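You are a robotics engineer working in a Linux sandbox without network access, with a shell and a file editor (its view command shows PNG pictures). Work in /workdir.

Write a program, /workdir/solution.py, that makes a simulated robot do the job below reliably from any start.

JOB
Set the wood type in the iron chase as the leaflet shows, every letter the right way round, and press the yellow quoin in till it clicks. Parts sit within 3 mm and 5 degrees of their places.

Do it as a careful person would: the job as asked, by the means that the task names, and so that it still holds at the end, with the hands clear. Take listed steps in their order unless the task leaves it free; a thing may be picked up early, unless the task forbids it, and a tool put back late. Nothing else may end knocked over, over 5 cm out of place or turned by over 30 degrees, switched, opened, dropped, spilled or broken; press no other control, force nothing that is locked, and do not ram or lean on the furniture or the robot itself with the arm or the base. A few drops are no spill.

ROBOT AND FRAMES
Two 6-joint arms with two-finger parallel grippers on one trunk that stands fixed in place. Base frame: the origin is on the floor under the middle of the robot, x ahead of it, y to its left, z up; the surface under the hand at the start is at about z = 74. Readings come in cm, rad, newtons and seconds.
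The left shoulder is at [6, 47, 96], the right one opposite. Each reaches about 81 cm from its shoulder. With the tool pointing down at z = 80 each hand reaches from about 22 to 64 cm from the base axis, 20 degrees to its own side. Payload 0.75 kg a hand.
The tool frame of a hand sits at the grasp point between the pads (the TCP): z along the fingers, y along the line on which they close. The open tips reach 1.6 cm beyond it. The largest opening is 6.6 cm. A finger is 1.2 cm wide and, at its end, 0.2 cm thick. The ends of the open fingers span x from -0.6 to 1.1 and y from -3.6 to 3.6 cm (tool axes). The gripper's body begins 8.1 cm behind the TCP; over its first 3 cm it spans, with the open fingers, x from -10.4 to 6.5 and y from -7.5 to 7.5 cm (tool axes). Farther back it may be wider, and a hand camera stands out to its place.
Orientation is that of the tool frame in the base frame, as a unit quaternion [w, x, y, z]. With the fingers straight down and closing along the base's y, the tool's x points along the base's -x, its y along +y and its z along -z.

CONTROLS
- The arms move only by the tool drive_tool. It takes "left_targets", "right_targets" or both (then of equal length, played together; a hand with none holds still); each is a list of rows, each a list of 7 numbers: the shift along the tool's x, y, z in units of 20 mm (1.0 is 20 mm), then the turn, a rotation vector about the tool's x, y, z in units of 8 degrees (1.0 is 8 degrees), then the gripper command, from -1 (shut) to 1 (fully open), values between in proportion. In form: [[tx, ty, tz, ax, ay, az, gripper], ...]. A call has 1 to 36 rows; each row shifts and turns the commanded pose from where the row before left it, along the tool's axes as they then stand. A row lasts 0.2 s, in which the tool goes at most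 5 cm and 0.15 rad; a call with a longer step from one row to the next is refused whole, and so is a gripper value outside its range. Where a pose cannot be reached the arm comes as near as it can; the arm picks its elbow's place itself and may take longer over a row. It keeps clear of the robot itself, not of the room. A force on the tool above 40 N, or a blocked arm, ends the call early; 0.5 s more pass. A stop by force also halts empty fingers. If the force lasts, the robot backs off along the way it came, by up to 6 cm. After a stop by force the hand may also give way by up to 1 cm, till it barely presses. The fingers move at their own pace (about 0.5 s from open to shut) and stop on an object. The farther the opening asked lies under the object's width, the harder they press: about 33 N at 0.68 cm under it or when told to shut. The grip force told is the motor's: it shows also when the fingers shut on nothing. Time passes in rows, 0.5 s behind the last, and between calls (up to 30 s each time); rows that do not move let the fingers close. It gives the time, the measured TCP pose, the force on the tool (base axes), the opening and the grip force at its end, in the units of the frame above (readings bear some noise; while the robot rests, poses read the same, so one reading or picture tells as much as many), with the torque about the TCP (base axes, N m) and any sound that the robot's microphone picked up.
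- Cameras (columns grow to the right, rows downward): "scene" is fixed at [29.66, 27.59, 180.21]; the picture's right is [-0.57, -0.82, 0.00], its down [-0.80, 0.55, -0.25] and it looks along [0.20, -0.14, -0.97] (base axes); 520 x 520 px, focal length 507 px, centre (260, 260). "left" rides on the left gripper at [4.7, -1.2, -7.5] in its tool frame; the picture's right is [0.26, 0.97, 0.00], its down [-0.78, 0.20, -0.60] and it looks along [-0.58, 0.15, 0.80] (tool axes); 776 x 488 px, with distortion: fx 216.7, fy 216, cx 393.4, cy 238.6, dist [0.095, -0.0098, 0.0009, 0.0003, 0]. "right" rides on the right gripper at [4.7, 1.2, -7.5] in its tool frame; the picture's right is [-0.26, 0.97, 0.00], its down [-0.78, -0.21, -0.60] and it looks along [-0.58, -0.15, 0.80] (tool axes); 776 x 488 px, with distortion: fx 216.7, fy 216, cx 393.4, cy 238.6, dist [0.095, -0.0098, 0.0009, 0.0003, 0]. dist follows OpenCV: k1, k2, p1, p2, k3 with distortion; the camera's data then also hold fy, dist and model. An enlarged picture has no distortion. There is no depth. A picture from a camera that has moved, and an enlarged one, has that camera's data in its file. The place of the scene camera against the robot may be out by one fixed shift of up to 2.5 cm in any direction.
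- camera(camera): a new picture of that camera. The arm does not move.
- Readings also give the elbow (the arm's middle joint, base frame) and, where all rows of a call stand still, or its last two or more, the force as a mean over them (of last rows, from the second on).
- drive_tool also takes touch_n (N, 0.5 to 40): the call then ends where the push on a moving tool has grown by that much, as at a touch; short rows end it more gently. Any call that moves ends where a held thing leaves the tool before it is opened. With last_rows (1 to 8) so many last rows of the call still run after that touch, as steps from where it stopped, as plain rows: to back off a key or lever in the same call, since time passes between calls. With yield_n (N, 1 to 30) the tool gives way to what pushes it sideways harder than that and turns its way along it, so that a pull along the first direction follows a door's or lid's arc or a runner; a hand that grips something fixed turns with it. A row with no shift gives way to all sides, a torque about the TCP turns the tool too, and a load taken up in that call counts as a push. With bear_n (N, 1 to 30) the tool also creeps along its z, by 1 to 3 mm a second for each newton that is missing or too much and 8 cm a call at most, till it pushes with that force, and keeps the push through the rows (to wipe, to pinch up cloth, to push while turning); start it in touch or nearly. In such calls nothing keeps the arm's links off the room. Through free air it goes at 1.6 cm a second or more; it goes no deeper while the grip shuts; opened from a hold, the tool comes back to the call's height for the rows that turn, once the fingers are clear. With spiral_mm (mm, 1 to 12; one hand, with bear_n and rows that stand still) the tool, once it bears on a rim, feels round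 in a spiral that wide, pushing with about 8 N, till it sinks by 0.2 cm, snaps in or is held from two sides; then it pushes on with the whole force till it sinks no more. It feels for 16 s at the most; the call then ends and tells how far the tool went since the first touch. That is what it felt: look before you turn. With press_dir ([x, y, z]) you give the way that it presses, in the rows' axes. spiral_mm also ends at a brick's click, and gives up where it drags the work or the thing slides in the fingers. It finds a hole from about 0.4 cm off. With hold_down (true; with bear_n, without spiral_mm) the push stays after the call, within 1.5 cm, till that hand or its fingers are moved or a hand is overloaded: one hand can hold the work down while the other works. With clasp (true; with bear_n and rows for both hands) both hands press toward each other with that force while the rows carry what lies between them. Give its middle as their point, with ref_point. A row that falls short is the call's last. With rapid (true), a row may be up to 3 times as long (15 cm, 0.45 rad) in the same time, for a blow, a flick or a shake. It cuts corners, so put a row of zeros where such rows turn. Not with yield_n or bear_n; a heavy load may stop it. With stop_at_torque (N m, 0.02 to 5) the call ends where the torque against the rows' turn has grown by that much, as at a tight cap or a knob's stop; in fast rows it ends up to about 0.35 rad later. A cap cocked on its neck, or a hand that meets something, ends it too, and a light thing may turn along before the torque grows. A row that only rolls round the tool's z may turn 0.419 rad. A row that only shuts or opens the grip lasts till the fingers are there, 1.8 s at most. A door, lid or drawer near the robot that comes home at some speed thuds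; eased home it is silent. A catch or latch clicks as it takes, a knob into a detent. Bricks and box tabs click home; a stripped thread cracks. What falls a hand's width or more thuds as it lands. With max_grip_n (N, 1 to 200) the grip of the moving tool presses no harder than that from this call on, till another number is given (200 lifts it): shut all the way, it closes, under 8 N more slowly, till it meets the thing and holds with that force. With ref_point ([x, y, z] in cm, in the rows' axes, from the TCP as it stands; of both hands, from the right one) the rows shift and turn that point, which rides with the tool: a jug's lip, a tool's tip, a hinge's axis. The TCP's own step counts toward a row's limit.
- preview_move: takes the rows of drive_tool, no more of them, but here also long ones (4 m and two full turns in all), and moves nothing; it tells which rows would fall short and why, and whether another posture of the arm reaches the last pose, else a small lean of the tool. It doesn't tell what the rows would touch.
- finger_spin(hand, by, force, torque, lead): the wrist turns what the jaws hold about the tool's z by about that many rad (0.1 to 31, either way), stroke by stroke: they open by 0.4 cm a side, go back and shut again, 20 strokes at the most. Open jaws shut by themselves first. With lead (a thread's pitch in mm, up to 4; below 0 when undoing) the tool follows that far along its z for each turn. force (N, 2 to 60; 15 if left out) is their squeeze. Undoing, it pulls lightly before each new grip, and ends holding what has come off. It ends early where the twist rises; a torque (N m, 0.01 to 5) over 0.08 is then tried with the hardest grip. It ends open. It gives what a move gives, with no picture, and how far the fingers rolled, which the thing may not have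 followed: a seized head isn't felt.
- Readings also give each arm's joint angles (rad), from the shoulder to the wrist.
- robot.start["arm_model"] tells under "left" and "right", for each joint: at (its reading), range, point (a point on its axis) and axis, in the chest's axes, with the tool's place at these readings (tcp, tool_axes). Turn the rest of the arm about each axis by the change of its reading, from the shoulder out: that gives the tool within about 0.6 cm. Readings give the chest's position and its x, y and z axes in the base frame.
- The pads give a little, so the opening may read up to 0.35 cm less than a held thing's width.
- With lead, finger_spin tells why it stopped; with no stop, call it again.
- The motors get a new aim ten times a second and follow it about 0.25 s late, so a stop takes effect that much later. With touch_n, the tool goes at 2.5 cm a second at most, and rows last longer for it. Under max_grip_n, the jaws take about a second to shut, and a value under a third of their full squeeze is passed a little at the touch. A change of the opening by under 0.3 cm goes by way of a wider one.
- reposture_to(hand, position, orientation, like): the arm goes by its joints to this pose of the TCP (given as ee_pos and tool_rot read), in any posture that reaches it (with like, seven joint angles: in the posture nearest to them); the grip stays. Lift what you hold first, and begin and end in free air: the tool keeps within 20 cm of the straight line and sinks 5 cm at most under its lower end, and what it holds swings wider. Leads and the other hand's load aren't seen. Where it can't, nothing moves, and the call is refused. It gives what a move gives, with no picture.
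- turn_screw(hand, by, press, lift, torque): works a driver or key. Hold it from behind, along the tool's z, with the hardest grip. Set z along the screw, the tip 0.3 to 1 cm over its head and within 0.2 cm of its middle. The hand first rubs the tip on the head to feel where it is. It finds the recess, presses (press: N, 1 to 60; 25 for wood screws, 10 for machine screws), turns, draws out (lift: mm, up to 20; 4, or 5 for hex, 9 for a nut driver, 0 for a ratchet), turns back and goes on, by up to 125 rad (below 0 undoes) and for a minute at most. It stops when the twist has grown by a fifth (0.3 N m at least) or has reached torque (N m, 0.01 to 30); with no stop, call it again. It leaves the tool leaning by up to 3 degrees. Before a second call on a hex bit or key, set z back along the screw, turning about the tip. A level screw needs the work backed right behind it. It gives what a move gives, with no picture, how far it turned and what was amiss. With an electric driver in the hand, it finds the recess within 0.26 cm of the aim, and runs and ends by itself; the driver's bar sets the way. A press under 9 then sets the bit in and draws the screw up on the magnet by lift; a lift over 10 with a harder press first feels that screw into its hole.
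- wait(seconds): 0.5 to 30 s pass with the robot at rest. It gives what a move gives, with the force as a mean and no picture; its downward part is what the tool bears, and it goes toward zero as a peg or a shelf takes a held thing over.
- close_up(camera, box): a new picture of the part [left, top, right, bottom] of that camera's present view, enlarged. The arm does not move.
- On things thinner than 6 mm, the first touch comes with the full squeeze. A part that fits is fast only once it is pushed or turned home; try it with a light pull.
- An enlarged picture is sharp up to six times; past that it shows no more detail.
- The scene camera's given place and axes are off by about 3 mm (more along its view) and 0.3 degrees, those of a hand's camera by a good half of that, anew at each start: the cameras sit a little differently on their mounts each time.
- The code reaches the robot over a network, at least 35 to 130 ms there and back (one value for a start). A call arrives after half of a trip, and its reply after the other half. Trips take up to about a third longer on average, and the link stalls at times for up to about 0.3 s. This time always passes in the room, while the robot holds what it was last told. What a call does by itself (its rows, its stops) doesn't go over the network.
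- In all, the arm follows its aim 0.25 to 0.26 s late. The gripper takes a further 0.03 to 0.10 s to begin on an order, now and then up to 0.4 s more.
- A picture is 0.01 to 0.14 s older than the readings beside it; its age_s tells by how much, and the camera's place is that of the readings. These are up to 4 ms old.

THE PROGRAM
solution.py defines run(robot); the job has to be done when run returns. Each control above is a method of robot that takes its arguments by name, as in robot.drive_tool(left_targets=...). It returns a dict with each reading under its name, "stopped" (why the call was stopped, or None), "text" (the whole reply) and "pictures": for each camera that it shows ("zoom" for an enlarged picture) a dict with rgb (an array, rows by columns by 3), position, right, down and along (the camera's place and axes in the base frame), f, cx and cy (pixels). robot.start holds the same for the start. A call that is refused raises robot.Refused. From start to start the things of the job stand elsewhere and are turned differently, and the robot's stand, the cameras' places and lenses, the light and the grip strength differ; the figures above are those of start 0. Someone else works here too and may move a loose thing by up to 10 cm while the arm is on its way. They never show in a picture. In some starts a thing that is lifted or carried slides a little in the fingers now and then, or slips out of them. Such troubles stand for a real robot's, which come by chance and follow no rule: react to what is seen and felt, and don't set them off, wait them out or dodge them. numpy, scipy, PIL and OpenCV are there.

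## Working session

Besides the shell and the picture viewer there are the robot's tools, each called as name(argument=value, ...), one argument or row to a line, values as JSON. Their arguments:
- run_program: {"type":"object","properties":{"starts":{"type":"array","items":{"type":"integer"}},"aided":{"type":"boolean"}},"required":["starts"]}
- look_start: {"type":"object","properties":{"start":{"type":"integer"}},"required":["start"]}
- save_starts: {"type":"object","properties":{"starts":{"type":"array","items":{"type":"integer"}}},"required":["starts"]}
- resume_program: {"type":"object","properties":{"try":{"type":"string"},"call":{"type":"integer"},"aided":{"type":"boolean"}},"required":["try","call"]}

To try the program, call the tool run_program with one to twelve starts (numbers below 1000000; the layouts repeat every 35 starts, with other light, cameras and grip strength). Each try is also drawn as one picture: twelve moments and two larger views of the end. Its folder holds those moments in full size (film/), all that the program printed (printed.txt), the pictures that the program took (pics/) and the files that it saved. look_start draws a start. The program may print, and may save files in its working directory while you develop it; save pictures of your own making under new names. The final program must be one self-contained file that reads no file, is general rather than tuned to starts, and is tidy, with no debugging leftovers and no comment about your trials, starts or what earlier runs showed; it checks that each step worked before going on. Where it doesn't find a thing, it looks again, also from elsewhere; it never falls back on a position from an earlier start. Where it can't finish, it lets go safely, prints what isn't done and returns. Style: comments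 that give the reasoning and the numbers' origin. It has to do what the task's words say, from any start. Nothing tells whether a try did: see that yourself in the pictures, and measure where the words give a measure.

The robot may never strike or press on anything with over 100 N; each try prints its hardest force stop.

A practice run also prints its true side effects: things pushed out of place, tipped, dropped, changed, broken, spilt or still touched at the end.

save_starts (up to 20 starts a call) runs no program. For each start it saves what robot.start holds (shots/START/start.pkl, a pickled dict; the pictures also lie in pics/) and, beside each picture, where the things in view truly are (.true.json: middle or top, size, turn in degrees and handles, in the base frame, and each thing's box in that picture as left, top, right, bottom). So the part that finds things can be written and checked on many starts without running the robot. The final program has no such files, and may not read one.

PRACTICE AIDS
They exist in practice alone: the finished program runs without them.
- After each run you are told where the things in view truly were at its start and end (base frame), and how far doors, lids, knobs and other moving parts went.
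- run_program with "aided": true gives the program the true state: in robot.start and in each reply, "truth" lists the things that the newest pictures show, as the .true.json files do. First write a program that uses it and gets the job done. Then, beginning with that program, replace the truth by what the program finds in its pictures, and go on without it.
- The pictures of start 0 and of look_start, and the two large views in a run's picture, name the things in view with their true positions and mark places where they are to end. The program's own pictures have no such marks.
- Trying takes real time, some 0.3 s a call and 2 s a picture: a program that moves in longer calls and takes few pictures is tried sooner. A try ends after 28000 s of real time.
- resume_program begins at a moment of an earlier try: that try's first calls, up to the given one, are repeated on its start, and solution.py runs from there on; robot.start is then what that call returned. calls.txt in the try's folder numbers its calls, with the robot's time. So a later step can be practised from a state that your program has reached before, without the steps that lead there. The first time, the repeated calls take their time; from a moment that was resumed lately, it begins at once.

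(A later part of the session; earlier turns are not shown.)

```bash
cd /workdir; ls -R runs/004_start0; cat runs/004_start0/calls.txt; cut -c1-400 runs/004_start0/printed.txt | head -40; python3 -c "
from PIL import Image
import glob
f=sorted(glob.glob('runs/004_start0/pics/*zoom*.png'))
M=Image.new('RGB',(520*3,520*2))
for i in range(6):
    M.paste(Image.open(f[i+1]),((i%3)*520,(i//3)*520))
M.save('pics/a.png')
M=Image.new('RGB',(520*2,520*2))
for i,j in enumerate([0,7,8,9]):
    M.paste(Image.open(f[j]),((i%2)*520,(i//2)*520))
M.save('pics/b.png')
"
```

```text
runs/004_start0:
calls.txt
film
film.png
pics
printed.txt
solution.py

runs/004_start0/film:
00_0s.png
01_0s.png
02_0s.png
03_3s.png
04_3s.png
05_3s.png
06_3s.png
07_3s.png
08_3s.png
09_4s.png
10_4s.png
11_4s.png

runs/004_start0/pics:
000_left.json
000_left.png
000_right.json
000_right.png
000_scene.json
000_scene.png
002_scene.json
002_scene.png
003_zoom.json
003_zoom.png
004_zoom.json
004_zoom.png
005_zoom.json
005_zoom.png
006_zoom.json
006_zoom.png
007_zoom.json
007_zoom.png
008_zoom.json
008_zoom.png
009_zoom.json
009_zoom.png
010_zoom.json
010_zoom.png
011_zoom.json
011_zoom.png
012_zoom.json
012_zoom.png
1 3.4 s drive_tool
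2 3.5 s camera
3 3.5 s close_up
4 3.6 s close_up
5 3.7 s close_up
6 3.7 s close_up
7 3.8 s close_up
8 3.9 s close_up
9 3.9 s close_up
10 4.0 s close_up
11 4.1 s close_up
12 4.1 s close_up
[{'name': 'letter m block', 'centre': [51.3, -5.3, 76.1], 'size': [4.4, 3.4, 2.3], 'yaw': -65.0, 'tilt': 0, 'foot_top_z': [74.9, 77.2]}, {'name': 'letter e block', 'centre': [69.0, -11.8, 75.2], 'size': [2.7, 3.4, 2.3], 'yaw': 88.0, 'tilt': 0, 'foot_top_z': [74.0, 76.3]}, {'name': 'letter r block', 'centre': [61.6, 27.0, 76.1], 'size': [3.0, 3.4, 2.3], 'yaw': -8.0, 'tilt': 0, 'foot_top_z': [74.9, 
time: 3.4
left_ee_pos: [22.84, 50.53, 109.26]
left_tool_rot: [-0.007, 0.001, 1.0, 0.0]
left_wrist_force: [2.4, 0.9, 1.9]
left_ft_torque: [0.04, -0.03, 0.06]
left_finger_gap: 6.6
left_grasp_force: 0.1
left_joint angles: [-0.202, -0.602, 0.0, 2.0, -0.003, 1.758, -0.206]
left_elbow: [-5.62, 44.32, 124.02]
right_ee_pos: [24.75, -46.31, 101.77]
right_tool_rot: [-0.003, -0.001, 1.0, 0.002]
right_wrist_force: [2.8, 0.3, 0.6]
right_ft_torque: [-0.05, -0.05, -0.08]
right_finger_gap: 6.62
right_grasp_force: 0.0
right_joint angles: [0.033, -0.564, 0.0, 2.227, 0.003, 1.485, 0.031]
right_elbow: [-5.19, -47.39, 124.62]
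left joints allow a turn about the tool's z of: [2.793, -3.142]
right joints allow a turn about the tool's z of: [2.967, -2.967]
chest position: [0.02, -0.0, 95.99]
chest axes: [[1.0, 0.0, 0.0], [0.0, 1.0, 0.0], [0.0, 0.0, 1.0]]
dict_keys(['stopped', 'text', 'time', 'left_ee_pos', 'left_tool_rot', 'left_wrist_force', 'left_ft_torque', 'left_finger_gap', 'left_grasp_force', 'left_joint angles', 'left_elbow', 'right_ee_pos', 'right_tool_rot', 'right_wrist_force', 'right_ft_torque', 'right_finger_gap', 'right_grasp_force', 'right_joint angles', 'right_elbow', "left joints allow a turn about the tool's z of", "right joints al
[{'name': 'letter m block', 'centre': [51.3, -5.3, 76.1], 'size': [4.4, 3.4, 2.3], 'yaw': -65.0, 'tilt': 0, 'foot_top_z': [74.9, 77.2]}, {'name': 'letter e block', 'centre': [69.0, -11.8, 75.2], 'size': [2.7, 3.4, 2.3], 'yaw': 88.0, 'tilt': 0, 'foot_top_z': [74.0, 76.3]}, {'name': 'letter r block', 'centre': [61.6, 27.0, 76.1], 'size': [3.0, 3.4, 2.3], 'yaw': -8.0, 'tilt': 0, 'foot_top_z': [74.9, 
5.78 times; it has an f, cx and cy of its own
[{'name': 'letter m block', 'centre': [51.3, -5.3, 76.1], 'size': [4.4, 3.4, 2.3], 'yaw': -65.0, 'tilt': 0, 'foot_top_z': [74.9, 77.2]}, {'name': 'letter e block', 'centre': [69.0, -11.8, 75.2], 'size': [2.7, 3.4, 2.3], 'yaw': 88.0, 'tilt': 0, 'foot_top_z': [74.0, 76.3]}, {'name': 'letter r block', 'centre': [61.6, 27.0, 76.1], 'size': [3.0, 3.4, 2.3], 'yaw': -8.0, 'tilt': 0, 'foot_top_z': [74.9, 
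{'position': array([ 29.66,  27.59, 180.21]), 'right': array([-0.5652, -0.825 ,  0.    ]), 'down': array([-0.7992,  0.5476, -0.2479]), 'along': array([ 0.2045, -0.1401, -0.9688]), 'f': 2931.9, 'cx': -288.9, 'cy': 520.0, 'age_s': 0.063} (520, 520, 3)
```

View /workdir/pics/a.png

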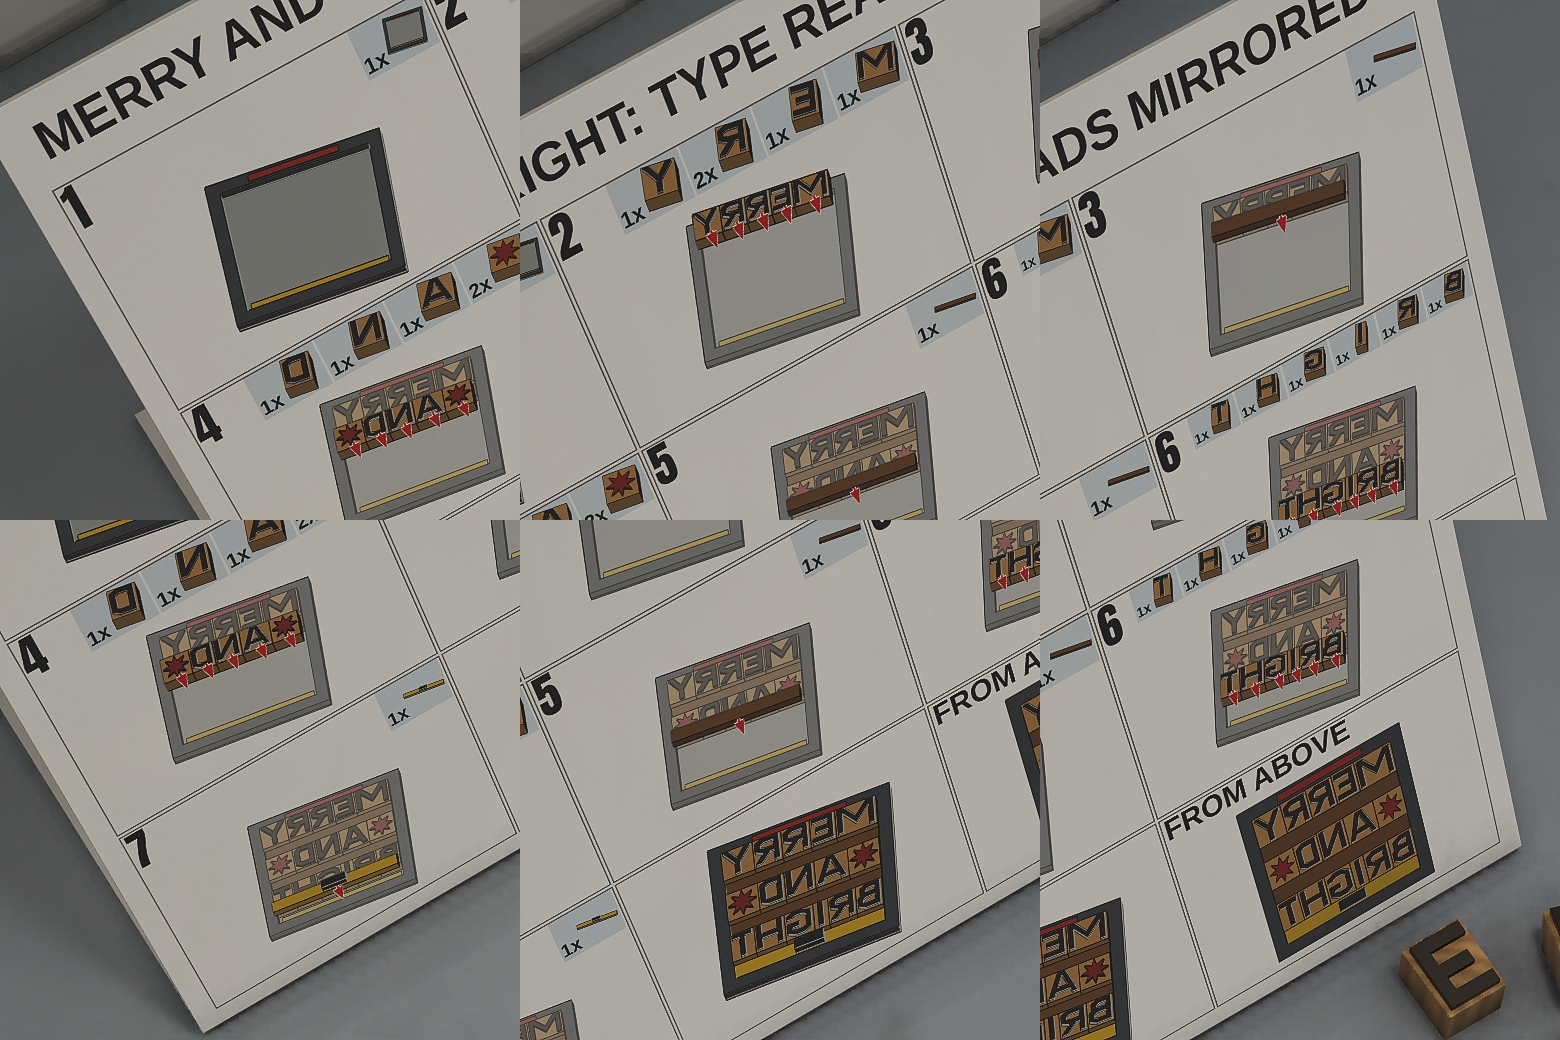

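View /workdir/pics/b.png

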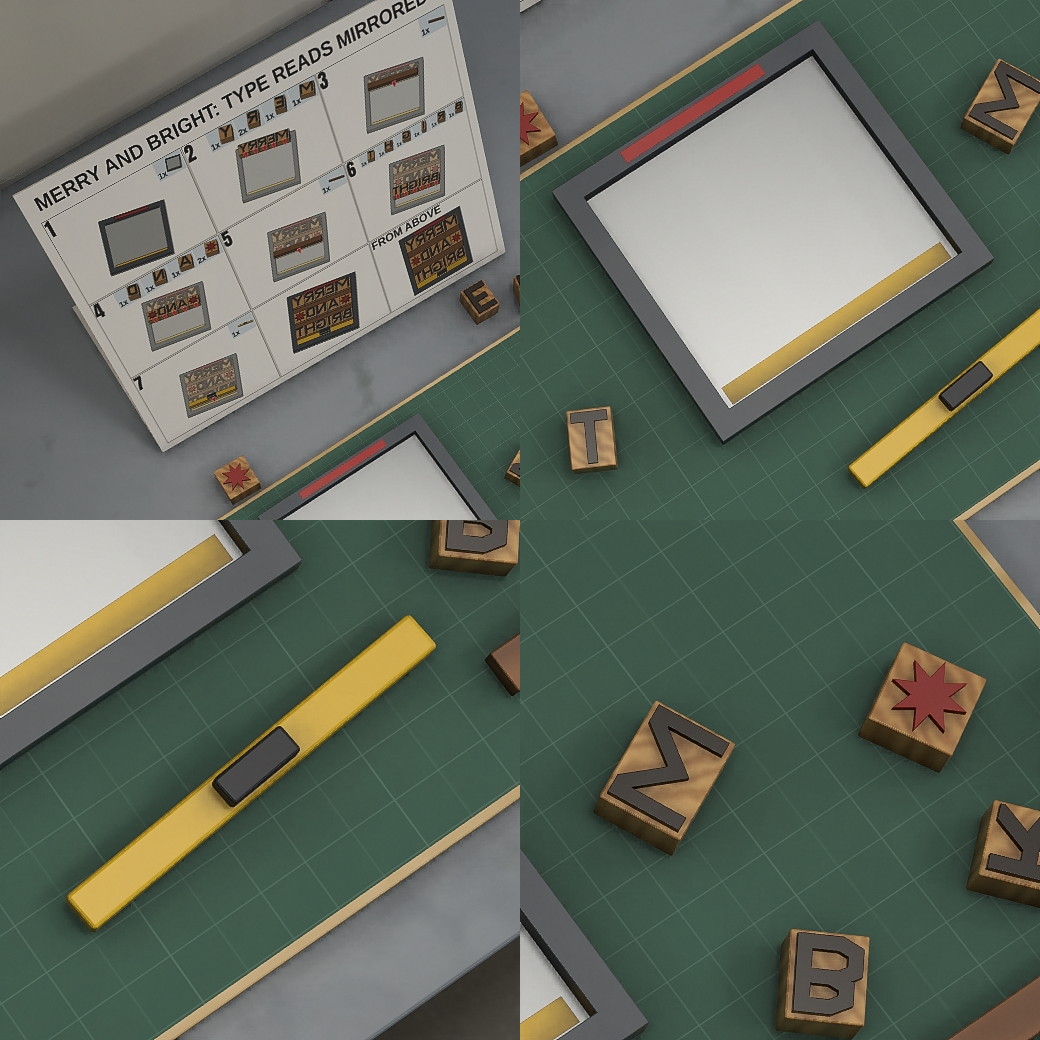

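View /workdir/runs/004_start0/film.png

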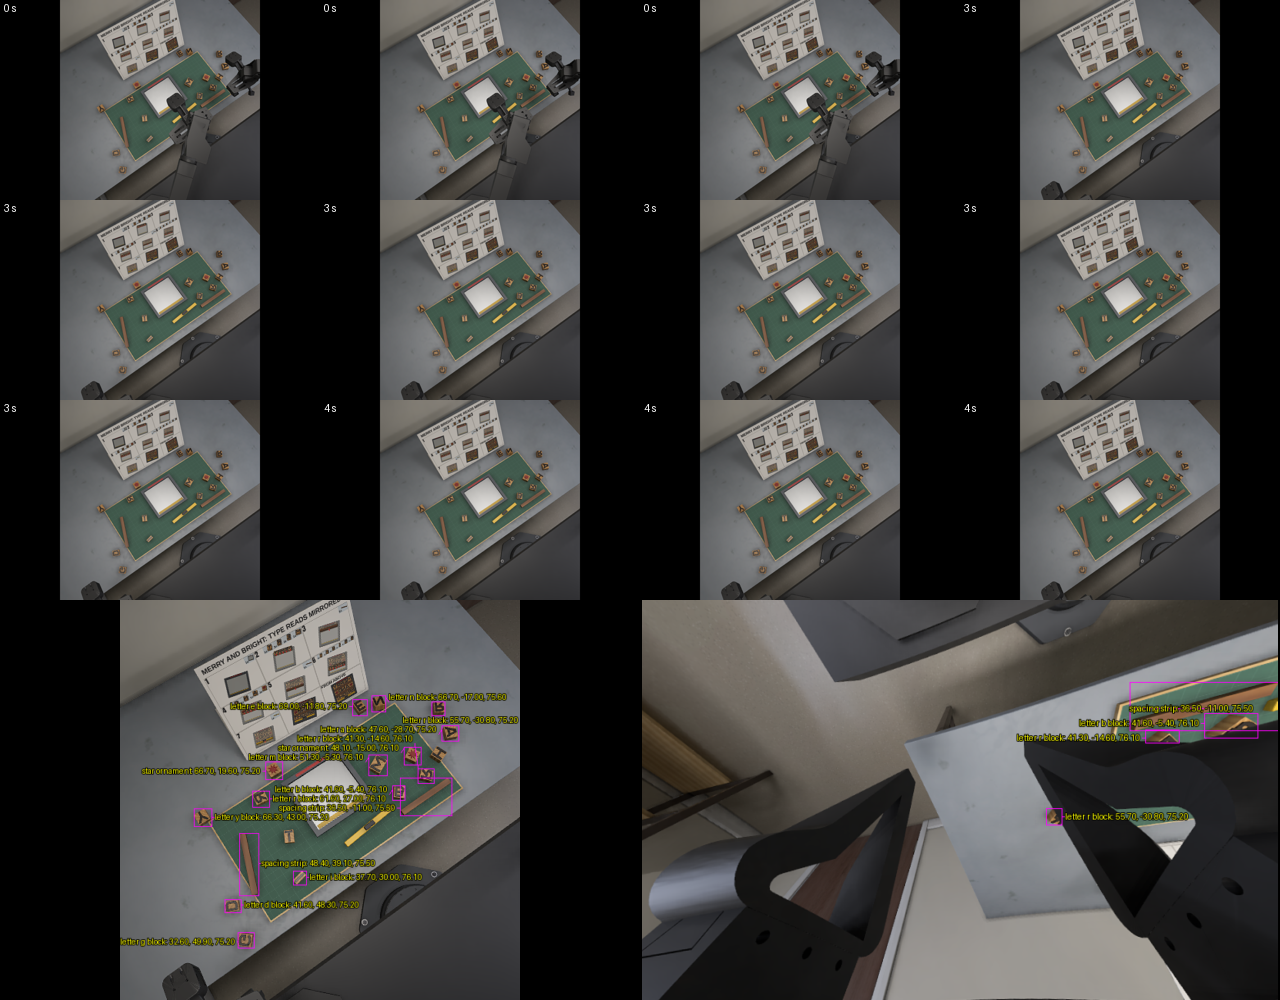

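```bash
cd /workdir; python3 -c "
import json,pickle,numpy as np
names=set()
for s in range(35):
    seen={}
    st=pickle.load(open(f'shots/{s}/start.pkl','rb'))
    for c in ['scene','left','right']:
        d=json.load(open(f'shots/{s}/pics/000_{c}.true.json'))
        for t in d['things']:
            k=(t['name'],tuple(t.get('centre',t.get('top',[]))))
            seen[k]=t; names.add(t['name'])
    am=st['arm_model']; L=np.array(am['left']['point'][1]); R=np.array(am['right']['point'][1])
    ds=[min(np.hypot(*(np.array(t['centre'][:2])-S[:2])) for S in (L,R)) for t in seen.values()]
    P=np.array([t['centre'] for t in seen.values()])
    print(s,len(seen),L,st['chest position'],'cam',st['pictures']['scene']['position'],st['pictures']['scene']['f'],'z',min(t['foot_top_z'][0] for t in seen.values()),'far',np.round(sorted(ds)[-3:]),'near',round(min(ds)),'x',P[:,0].min(),P[:,0].max(),'y',P[:,1].min(),P[:,1].max(),[(t['name'].split()[1],t['tilt']) for t in seen.values() if t['tilt']>1])
print(names)
"
```

```text
0 16 [ 6. 47.  0.] [0.02, -0.0, 95.99] cam [ 29.66  27.59 180.21] 507.4 z 74.0 far [67. 68. 72.] near 27 x 32.6 69.0 y -30.8 49.9 [('n', 16)]
1 16 [ 6. 47.  0.] [0.02, 0.01, 96.0] cam [ 20.28  11.61 181.96] 420.4 z 74.0 far [59. 65. 72.] near 28 x 30.4 64.2 y -33.8 44.9 [('r', 18)]
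2 16 [ 6. 47.  0.] [0.0, 0.0, 96.01] cam [ 23.25  20.31 185.47] 572.2 z 74.0 far [61. 68. 69.] near 25 x 30.5 63.9 y -34.8 44.9 [('a', 18)]
3 16 [ 6. 47.  0.] [-0.0, -0.01, 96.0] cam [ 24.66  25.63 177.3 ] 491.2 z 74.0 far [57. 65. 66.] near 34 x 31.5 63.6 y -20.9 45.8 []
4 16 [ 6. 47.  0.] [0.0, 0.01, 96.0] cam [ 15.74 -21.01 173.19] 539.2 z 73.9 far [63. 63. 72.] near 28 x 29.6 63.1 y -33.0 36.8 [('ornament', 21), ('i', 90)]
5 16 [ 6. 47.  0.] [0.02, 0.0, 95.99] cam [ 12.03  37.67 181.99] 526.8 z 74.0 far [62. 66. 69.] near 26 x 31.3 63.3 y -22.4 55.4 [('n', 23)]
6 16 [ 6. 47.  0.] [0.02, -0.02, 95.99] cam [ -0.36   1.61 217.91] 595.6 z 74.0 far [54. 63. 65.] near 22 x 26.5 58.1 y -47.1 31.4 []
7 16 [ 6. 47.  0.] [0.0, -0.01, 95.99] cam [  0.75  29.36 210.8 ] 709.3 z 74.0 far [58. 65. 68.] near 23 x 26.5 58.5 y -24.4 55.8 [('e', 18), ('r', 19)]
8 16 [ 6. 47.  0.] [0.02, -0.01, 96.01] cam [ 21.21  16.96 179.89] 498.1 z 73.9 far [66. 69. 71.] near 28 x 30.5 64.7 y -33.1 45.0 [('m', 17), ('y', 22), ('n', 23)]
9 16 [ 6. 47.  0.] [-0.01, -0.01, 96.0] cam [ 26.72  25.66 177.51] 458.4 z 73.9 far [60. 63. 66.] near 27 x 29.9 62.0 y -33.8 41.8 [('i', 20)]
10 16 [ 6. 47.  0.] [-0.01, 0.03, 95.99] cam [  1.02   3.14 210.55] 714.3 z 73.9 far [61. 61. 62.] near 24 x 29.2 61.2 y -32.3 46.5 [('r', 21), ('a', 15)]
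11 16 [ 6. 47.  0.] [-0.0, 0.0, 95.97] cam [ 11.26 -13.75 211.77] 687.7 z 73.9 far [63. 65. 65.] near 27 x 29.3 64.9 y -42.9 34.0 [('e', 21), ('y', 21)]
12 16 [ 6. 47.  0.] [0.0, -0.02, 96.0] cam [ 21.07  36.39 172.47] 569.8 z 73.9 far [62. 64. 65.] near 30 x 31.5 62.9 y -23.3 50.7 [('e', 17), ('ornament', 23), ('strip', 13)]
13 16 [ 6. 47.  0.] [0.0, -0.0, 96.01] cam [ 22.95  23.61 175.47] 514.8 z 74.0 far [60. 65. 69.] near 29 x 26.5 58.9 y -35.7 40.2 []
14 16 [ 6. 47.  0.] [0.02, 0.0, 96.01] cam [  8.25 -38.66 204.63] 714.3 z 73.9 far [60. 65. 69.] near 28 x 26.7 57.1 y -33.7 38.5 [('ornament', 14), ('n', 18), ('ornament', 16), ('r', 17)]
15 16 [ 6. 47.  0.] [-0.01, -0.0, 96.01] cam [ 22.26  26.89 174.61] 481.9 z 74.0 far [62. 67. 71.] near 27 x 31.5 62.3 y -30.0 39.5 [('r', 17), ('y', 14), ('a', 15), ('strip', 5), ('g', 13)]
16 16 [ 6. 47.  0.] [-0.0, 0.01, 96.0] cam [ 20.26  27.03 179.19] 515.3 z 73.9 far [57. 62. 65.] near 25 x 26.5 57.9 y -17.2 61.3 [('d', 14), ('ornament', 19)]
17 16 [ 6. 47.  0.] [0.01, 0.02, 95.98] cam [ 21.93  -5.45 181.22] 463.0 z 73.9 far [67. 70. 73.] near 31 x 32.7 65.5 y -35.2 45.8 [('ornament', 18), ('d', 23), ('b', 18)]
18 16 [ 6. 47.  0.] [-0.01, -0.0, 96.0] cam [ 26.05  29.84 175.8 ] 528.0 z 73.9 far [67. 69. 72.] near 27 x 31.5 64.9 y -15.9 54.5 [('r', 18)]
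19 16 [ 6. 47.  0.] [0.0, 0.01, 96.0] cam [ 21.47 -13.78 180.14] 487.6 z 74.0 far [63. 64. 72.] near 29 x 31.6 61.7 y -34.1 40.8 [('r', 16), ('d', 21), ('ornament', 21), ('strip', 5), ('g', 13)]
20 16 [ 6. 47.  0.] [0.02, -0.01, 95.98] cam [ 16.11  15.01 173.64] 460.0 z 73.9 far [56. 63. 66.] near 30 x 26.5 58.5 y -40.6 33.5 [('ornament', 18), ('i', 90), ('g', 20)]
21 16 [ 6. 47.  0.] [0.0, -0.01, 96.01] cam [ 15.77  56.33 205.68] 714.2 z 74.0 far [68. 69. 72.] near 25 x 29.8 66.1 y -23.1 52.5 [('r', 15), ('y', 13), ('ornament', 20)]
22 16 [ 6. 47.  0.] [0.01, -0.0, 96.0] cam [ 20.18  32.22 172.1 ] 508.8 z 74.0 far [60. 62. 69.] near 29 x 31.0 65.4 y -25.4 45.2 [('r', 20), ('b', 14)]
23 16 [ 6. 47.  0.] [0.0, -0.0, 96.0] cam [ 24.27  21.07 173.95] 494.9 z 73.9 far [63. 68. 72.] near 31 x 31.5 68.2 y -39.3 35.2 [('e', 15), ('g', 28)]
24 16 [ 6. 47.  0.] [0.0, 0.0, 96.01] cam [ 16.27  27.89 183.68] 519.7 z 73.9 far [65. 69. 69.] near 40 x 31.5 68.0 y -34.4 32.5 [('e', 24), ('n', 19)]
25 16 [ 6. 47.  0.] [0.01, -0.0, 96.01] cam [  3.5   28.74 212.01] 619.5 z 73.9 far [65. 67. 69.] near 27 x 30.7 63.7 y -22.7 54.7 [('y', 16), ('ornament', 19), ('a', 16), ('strip', 5)]
26 16 [ 6. 47.  0.] [0.0, 0.01, 96.0] cam [  1.88 -89.61 223.96] 714.3 z 74.0 far [53. 61. 66.] near 27 x 26.5 58.6 y -39.7 38.8 [('r', 23), ('r', 23)]
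27 16 [ 6. 47.  0.] [0.02, -0.01, 96.0] cam [ 14.91  16.38 177.02] 539.0 z 74.0 far [61. 65. 66.] near 24 x 29.9 63.3 y -36.0 44.7 [('m', 12), ('y', 17), ('b', 22)]
28 16 [ 6. 47.  0.] [0.0, -0.02, 95.99] cam [ 26.04  21.35 179.78] 638.2 z 74.0 far [64. 66. 69.] near 25 x 29.0 63.1 y -17.6 52.7 [('m', 20), ('strip', 6)]
29 16 [ 6. 47.  0.] [-0.0, 0.01, 96.01] cam [ 10.67 -60.23 156.87] 489.0 z 73.9 far [59. 61. 64.] near 29 x 28.7 58.2 y -46.1 30.9 [('r', 21)]
30 16 [ 6. 47.  0.] [-0.0, 0.0, 96.01] cam [ 22.01  23.69 177.84] 458.0 z 73.9 far [61. 64. 68.] near 28 x 31.0 62.8 y -34.4 47.1 [('ornament', 21), ('r', 21), ('i', 90)]
31 16 [ 6. 47.  0.] [-0.0, 0.01, 95.99] cam [  1.83 -27.28 162.8 ] 519.7 z 73.9 far [66. 70. 71.] near 25 x 29.7 63.0 y -13.0 57.3 [('r', 17), ('r', 25)]
32 16 [ 6. 47.  0.] [0.02, 0.0, 95.99] cam [  9.74  25.53 211.87] 611.7 z 74.0 far [61. 69. 70.] near 28 x 31.5 63.0 y -38.7 39.7 [('m', 17), ('y', 15)]
33 16 [ 6. 47.  0.] [-0.0, 0.0, 96.0] cam [ 16.94  28.1  180.01] 570.9 z 74.0 far [63. 64. 66.] near 22 x 26.5 59.2 y -39.1 40.5 [('r', 22)]
34 16 [ 6. 47.  0.] [-0.0, -0.0, 95.99] cam [ 13.41   7.42 209.3 ] 714.3 z 74.0 far [62. 63. 65.] near 27 x 29.2 62.9 y -21.6 44.6 [('m', 14), ('strip', 6)]
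{'letter m block', 'letter r block', 'spacing strip', 'letter a block', 'letter i block', 'letter d block', 'letter b block', 'letter y block', 'star ornament', 'letter e block', 'letter g block', 'letter n block'}
```

```bash
mkdir -p /workdir/dev; cd /workdir; cat > dev/util.py <<'EOF'
import json,pickle,numpy as np,cv2,glob
from PIL import Image
def loadpic(path):
    d=json.load(open(path[:-4]+'.json'))
    p={k:(np.array(v,float) if isinstance(v,list) else v) for k,v in d.items()}
    p['rgb']=np.array(Image.open(path).convert('RGB'))
    return p
def project(p,P):
    d=np.asarray(P,float)-p['position']
    z=d@p['along']; x=d@p['right']/z; y=d@p['down']/z
    if p.get('dist') is not None:
        k1,k2,p1,p2,k3=p['dist']; r2=x*x+y*y; k=1+k1*r2+k2*r2**2+k3*r2**3
        x,y=x*k+2*p1*x*y+p2*(r2+2*x*x), y*k+p1*(r2+2*y*y)+2*p2*x*y
    return np.stack([p['cx']+p['f']*x,p['cy']+p.get('fy',p['f'])*y],-1)
def top(p,x0,x1,y0,y1,z,res):
    xs=np.arange(x1,x0,-res); ys=np.arange(y1,y0,-res)
    X,Y=np.meshgrid(xs,ys,indexing='ij')
    uv=project(p,np.stack([X,Y,np.full_like(X,z)],-1)).astype(np.float32)-0.5
    return cv2.remap(p['rgb'],uv[...,0],uv[...,1],cv2.INTER_CUBIC)
def montage(ims,cols,path):
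    h=max(i.shape[0] for i in ims); w=max(i.shape[1] for i in ims)
    rows=(len(ims)+cols-1)//cols
    M=np.zeros((rows*h,cols*w,3),np.uint8)
    for k,i in enumerate(ims):
        if i.ndim==2: i=np.dstack([i]*3)
        M[(k//cols)*h:(k//cols)*h+i.shape[0],(k%cols)*w:(k%cols)*w+i.shape[1]]=i
    Image.fromarray(M).save(path)
def start(s): return pickle.load(open(f'/workdir/shots/{s}/start.pkl','rb'))
EOF
python3 -c "
import sys; sys.path.insert(0,'dev')
from util import *
ims=[]
for s in range(35):
    p=start(s)['pictures']['scene']
    im=top(p,20,80,-50,65,75,0.3).copy()
    im=np.clip(im*(110/np.median(im[im>0])),0,255).astype(np.uint8)
    for sh in (47,-47):
        cv2.circle(im,(int((65-sh)/.3),int((80-6)/.3)),int(59/.3),(255,0,0),1)
    cv2.putText(im,str(s),(3,15),0,0.5,(255,255,0),1)
    ims.append(im)
montage(ims[:20],4,'pics/a.png'); montage(ims[20:],4,'pics/b.png')
"
```

```text
(no output)
```

View /workdir/pics/a.png

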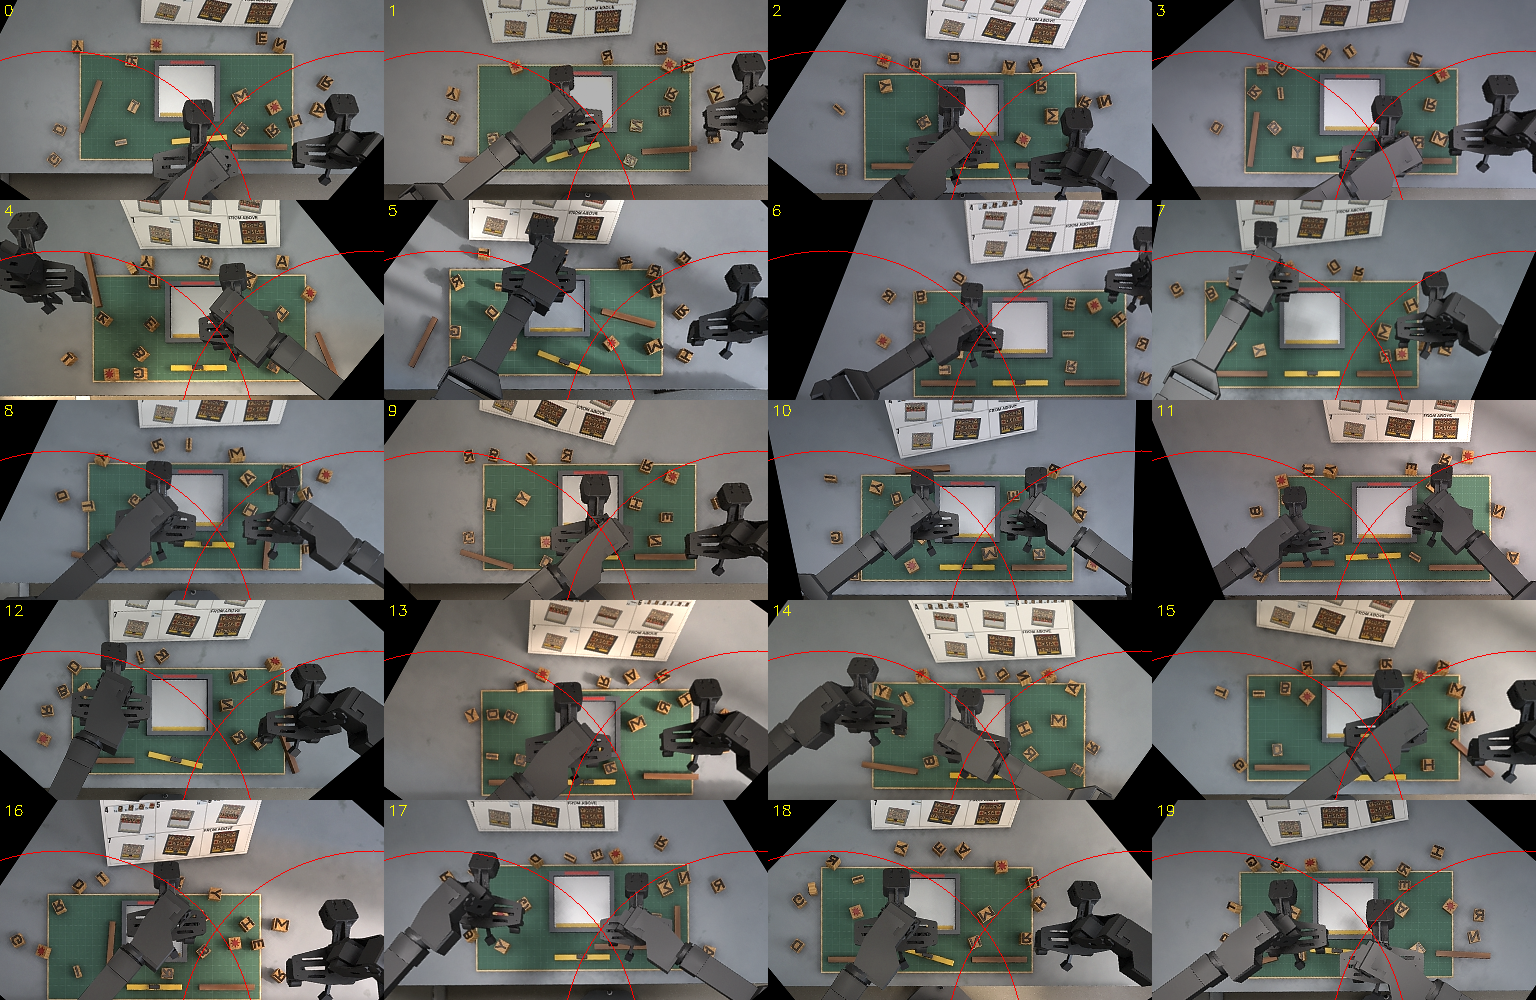

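View /workdir/pics/b.png

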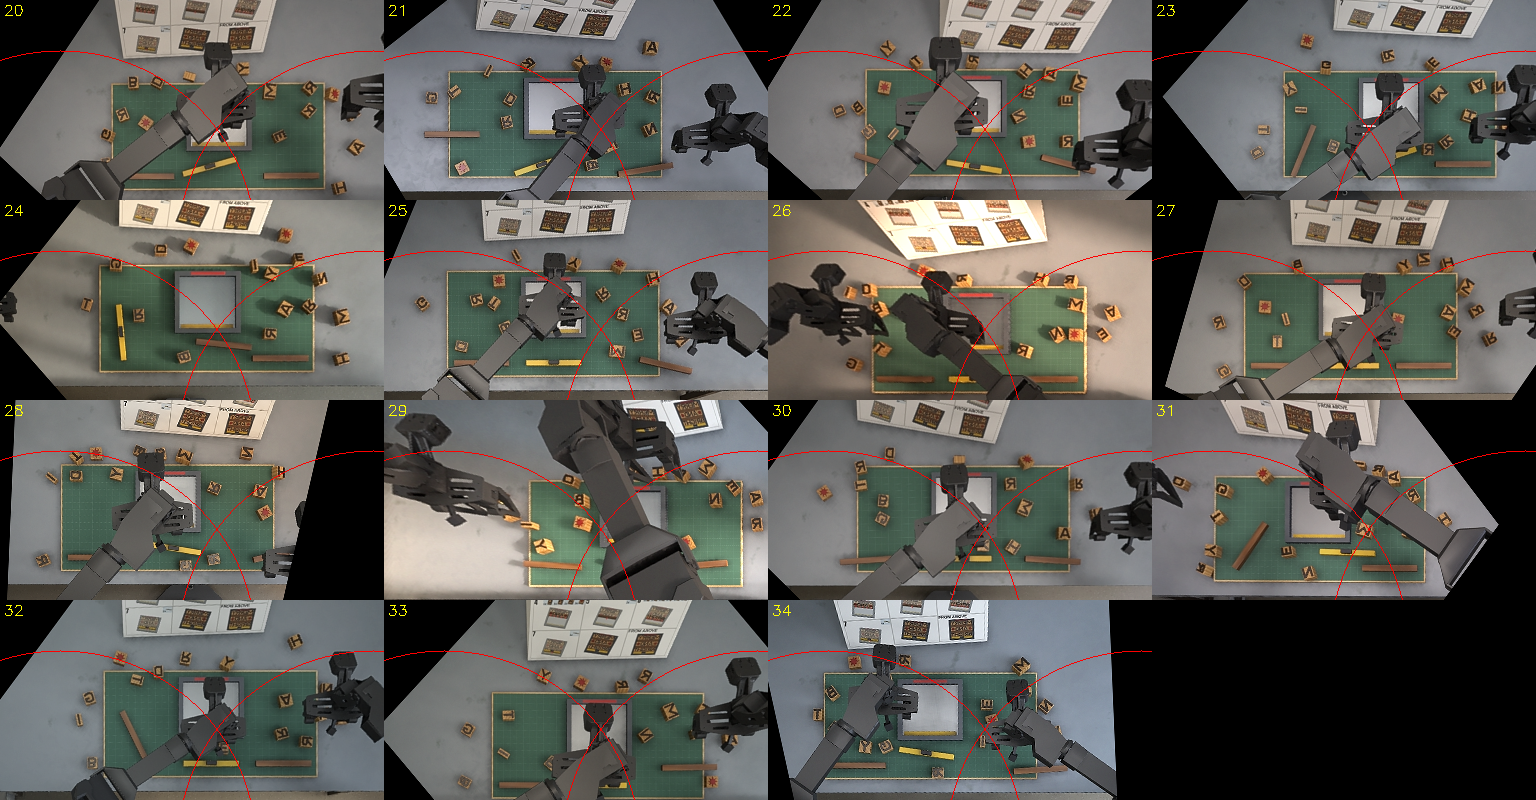

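```bash
cd /workdir; cat > solution.py <<'EOF'
import numpy as np, os, sys, time, pickle
from scipy.spatial.transform import Rotation as Rot
def quat(q): return Rot.from_quat([q[1],q[2],q[3],q[0]]).as_matrix()
def run(robot):
    print(os.getcwd(), os.path.exists('/workdir/dev/util.py'), os.cpu_count())
    log=[]
    def show(tag,r,h='left'):
        R=quat(r[h+'_tool_rot'])
        print(tag,r['time'],r[h+'_ee_pos'],r[h+'_tool_rot'],r[h+'_joint angles'],r[h+'_wrist_force'],r['stopped'],round(time.time()-t0,1))
    t0=time.time()
    r=robot.drive_tool(right_targets=[[0.3,-1.2,0,0,0,0,1]]*14); show('r',r)
    for i in range(4):
        r=robot.drive_tool(left_targets=[[0,0,0,0,0,0,1]]*2); show('zero',r)
    r=robot.drive_tool(left_targets=[[-0.8,0,1.0,0,0,0,1]]*11); show('fwd 17.6 down 22',r)
    print(r['text'])
    for i in range(3):
        r=robot.drive_tool(left_targets=[[0,0,0,0,0,0,1]]*2); show('zero',r)
    r=robot.wait(seconds=2); show('wait',r)
    for ax in range(3):
        for sg in (1,-1):
            for i in range(5):
                row=[0]*6+[1]; row[ax]=sg*0.05
                r=robot.drive_tool(left_targets=[row]); show(f'ax{ax} {sg}mm',r)
    r=robot.camera(camera='left'); show('cam',r)
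    print(r['text'])
    r=robot.close_up(camera='left',box=[200,100,588,344]); show('zoom',r)
    print({k:v for k,v in r['pictures']['zoom'].items() if k!='rgb'}, r['pictures']['zoom']['rgb'].shape)
    r=robot.close_up(camera='left',box=[300,100,500,300]); show('zoom',r)
    print({k:v for k,v in r['pictures']['zoom'].items() if k!='rgb'}, r['pictures']['zoom']['rgb'].shape)
    r=robot.close_up(camera='left',box=[0,0,776,488]); show('zoom',r)
    print({k:v for k,v in r['pictures']['zoom'].items() if k!='rgb'}, r['pictures']['zoom']['rgb'].shape)
    r=robot.close_up(camera='scene',box=[100,100,400,200]); show('zoom',r)
    print({k:v for k,v in r['pictures']['zoom'].items() if k!='rgb'}, r['pictures']['zoom']['rgb'].shape)
    r=robot.preview_move(left_targets=[[-10,0,0,0,0,0,1]]); print(r)
    r=robot.preview_move(left_targets=[[-2,0,0,0,0,0,1]]); print(r['text'])
    open('test.txt','w').write('x')
EOF
```

```text
(no output)
```

run_program(
  starts=[0],
)

```text
start 0: the program crashed; ended at 39 s after 41 calls; force stops 0; side effects: none; picture: runs/005_start0/film.png
truly, at the start (base frame, cm): letter m block middle [51.3, -5.3, 76.1], turned -65.0 degrees; letter e block middle [69.0, -11.8, 75.2], turned 88.0 degrees; letter r block middle [61.6, 27.0, 76.1], turned -8.0 degrees; letter r block middle [41.3, -14.6, 76.1], turned 131.0 degrees; letter y block middle [66.3, 43.0, 75.2], turned 89.0 degrees; spacing strip middle [48.4, 39.1, 75.5], turned 160.0 degrees; star ornament middle [48.1, -15.0, 76.1], turned -151.0 degrees; letter a block middle [47.6, -28.7, 75.2], turned 155.0 degrees; letter n block middle [66.7, -17.0, 75.6], turned 71.0 degrees; letter d block middle [41.6, 48.3, 75.2], turned 156.0 degrees; star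 ornament middle [66.7, 19.6, 75.2], turned 88.0 degrees; spacing strip middle [36.5, -11.0, 75.5], turned -90.0 degrees; letter b block middle [41.6, -5.4, 76.1], turned 49.0 degrees; letter r block middle [55.7, -30.8, 75.2], turned 57.0 degrees; letter i block middle [37.7, 30.0, 76.1], turned -169.0 degrees; letter g block middle [32.6, 49.9, 75.2], turned 139.0 degrees
truly, at the end (base frame, cm): letter m block middle [51.3, -5.3, 76.1], turned -65.0 degrees; letter e block middle [69.0, -11.8, 75.2], turned 88.0 degrees; letter r block middle [61.6, 27.0, 76.1], turned -8.0 degrees; letter r block middle [41.3, -14.6, 76.1], turned 131.0 degrees; letter y block middle [66.3, 43.0, 75.2], turned 89.0 degrees; spacing strip middle [48.4, 39.1, 75.5], turned 160.0 degrees; star ornament middle [48.1, -15.0, 76.1], turned -151.0 degrees; letter a block middle [47.6, -28.7, 75.2], turned 155.0 degrees; letter n block middle [66.7, -17.0, 75.6], turned 71.0 degrees; letter d block middle [41.6, 48.3, 75.2], turned 156.0 degrees; star ornament middle [66.7, 19.6, 75.2], turned 88.0 degrees; spacing strip middle [36.5, -11.0, 75.5], turned -90.0 degrees; letter b block middle [41.6, -5.4, 76.1], turned 49.0 degrees; letter r block middle [55.7, -30.8, 75.2], turned 57.0 degrees; letter i block middle [37.7, 30.0, 76.1], turned -169.0 degrees; letter g block middle [32.6, 49.9, 75.2], turned 139.0 degrees
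03, 1.283, 0.604] [0.3, -0.2, -0.6] None 18.7
ax1 -1mm 28.4 [48.28, 17.41, 86.24] [-0.011, 0.002, 1.0, 0.007] [0.609, 0.686, 0.0, 1.199, 0.003, 1.285, 0.604] [-0.1, -0.6, -0.4] None 19.1
ax1 -1mm 29.2 [48.28, 17.42, 86.24] [-0.011, 0.002, 1.0, 0.007] [0.609, 0.686, 0.0, 1.199, 0.003, 1.285, 0.604] [-1.7, 1.6, -0.1] None 19.6
ax1 -1mm 29.9 [48.27, 17.44, 86.23] [-0.012, 0.002, 1.0, 0.007] [0.609, 0.686, 0.0, 1.199, 0.003, 1.286, 0.604] [-4.5, 2.5, 0.3] None 20.1
ax1 -1mm 30.7 [48.27, 17.44, 86.24] [-0.012, 0.002, 1.0, 0.007] [0.609, 0.686, 0.0, 1.199, 0.003, 1.286, 0.604] [-3.3, 2.6, 0.2] None 20.6
ax2 1mm 31.4 [48.28, 17.43, 86.24] [-0.012, 0.002, 1.0, 0.007] [0.609, 0.686, 0.0, 1.197, 0.003, 1.286, 0.604] [-4.3, 2.1, -0.6] None 21.1
ax2 1mm 32.2 [48.29, 17.42, 86.18] [-0.012, 0.002, 1.0, 0.007] [0.609, 0.688, 0.0, 1.197, 0.003, 1.286, 0.604] [-5.9, 3.5, 0.0] None 21.6
ax2 1mm 33.0 [48.26, 17.4, 86.12] [-0.012, 0.002, 1.0, 0.007] [0.609, 0.689, 0.0, 1.196, 0.003, 1.286, 0.604] [-6.4, 4.1, 0.2] None 22.2
ax2 1mm 33.7 [48.3, 17.37, 86.09] [-0.012, 0.002, 1.0, 0.007] [0.609, 0.689, 0.0, 1.196, 0.003, 1.285, 0.604] [-4.3, 3.4, 0.7] None 22.7
ax2 1mm 34.5 [48.36, 17.33, 86.05] [-0.011, 0.002, 1.0, 0.006] [0.609, 0.691, 0.0, 1.196, 0.003, 1.281, 0.604] [-5.3, 3.0, 1.0] None 23.1
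ax2 -1mm 35.2 [48.38, 17.31, 86.05] [-0.011, 0.002, 1.0, 0.006] [0.609, 0.691, 0.0, 1.196, 0.003, 1.279, 0.604] [-2.9, 2.1, 0.7] None 23.5
ax2 -1mm 36.0 [48.38, 17.31, 86.05] [-0.011, 0.002, 1.0, 0.006] [0.611, 0.691, 0.0, 1.196, 0.003, 1.279, 0.604] [-3.2, 2.6, 0.7] None 24.0
ax2 -1mm 36.7 [48.34, 17.33, 86.05] [-0.011, 0.002, 1.0, 0.007] [0.611, 0.691, 0.0, 1.196, 0.003, 1.283, 0.604] [-2.5, 2.5, 0.8] None 24.5
ax2 -1mm 37.7 [48.28, 17.38, 86.06] [-0.013, 0.002, 1.0, 0.008] [0.611, 0.691, 0.0, 1.194, 0.003, 1.286, 0.606] [-4.1, 3.0, -0.8] None 25.1
ax2 -1mm 38.4 [48.28, 17.38, 86.07] [-0.013, 0.002, 1.0, 0.008] [0.611, 0.691, 0.0, 1.194, 0.003, 1.288, 0.606] [-1.5, 1.1, -0.4] None 25.8
Traceback (most recent call last):
  File "solution.py", line 24, in run
    r=robot.camera(camera='left'); show('cam',r)
                                   ~~~~^^^^^^^^^
  File "solution.py", line 8, in show
    R=quat(r[h+'_tool_rot'])
           ~^^^^^^^^^^^^^^^
KeyError: 'left_tool_rot'
```

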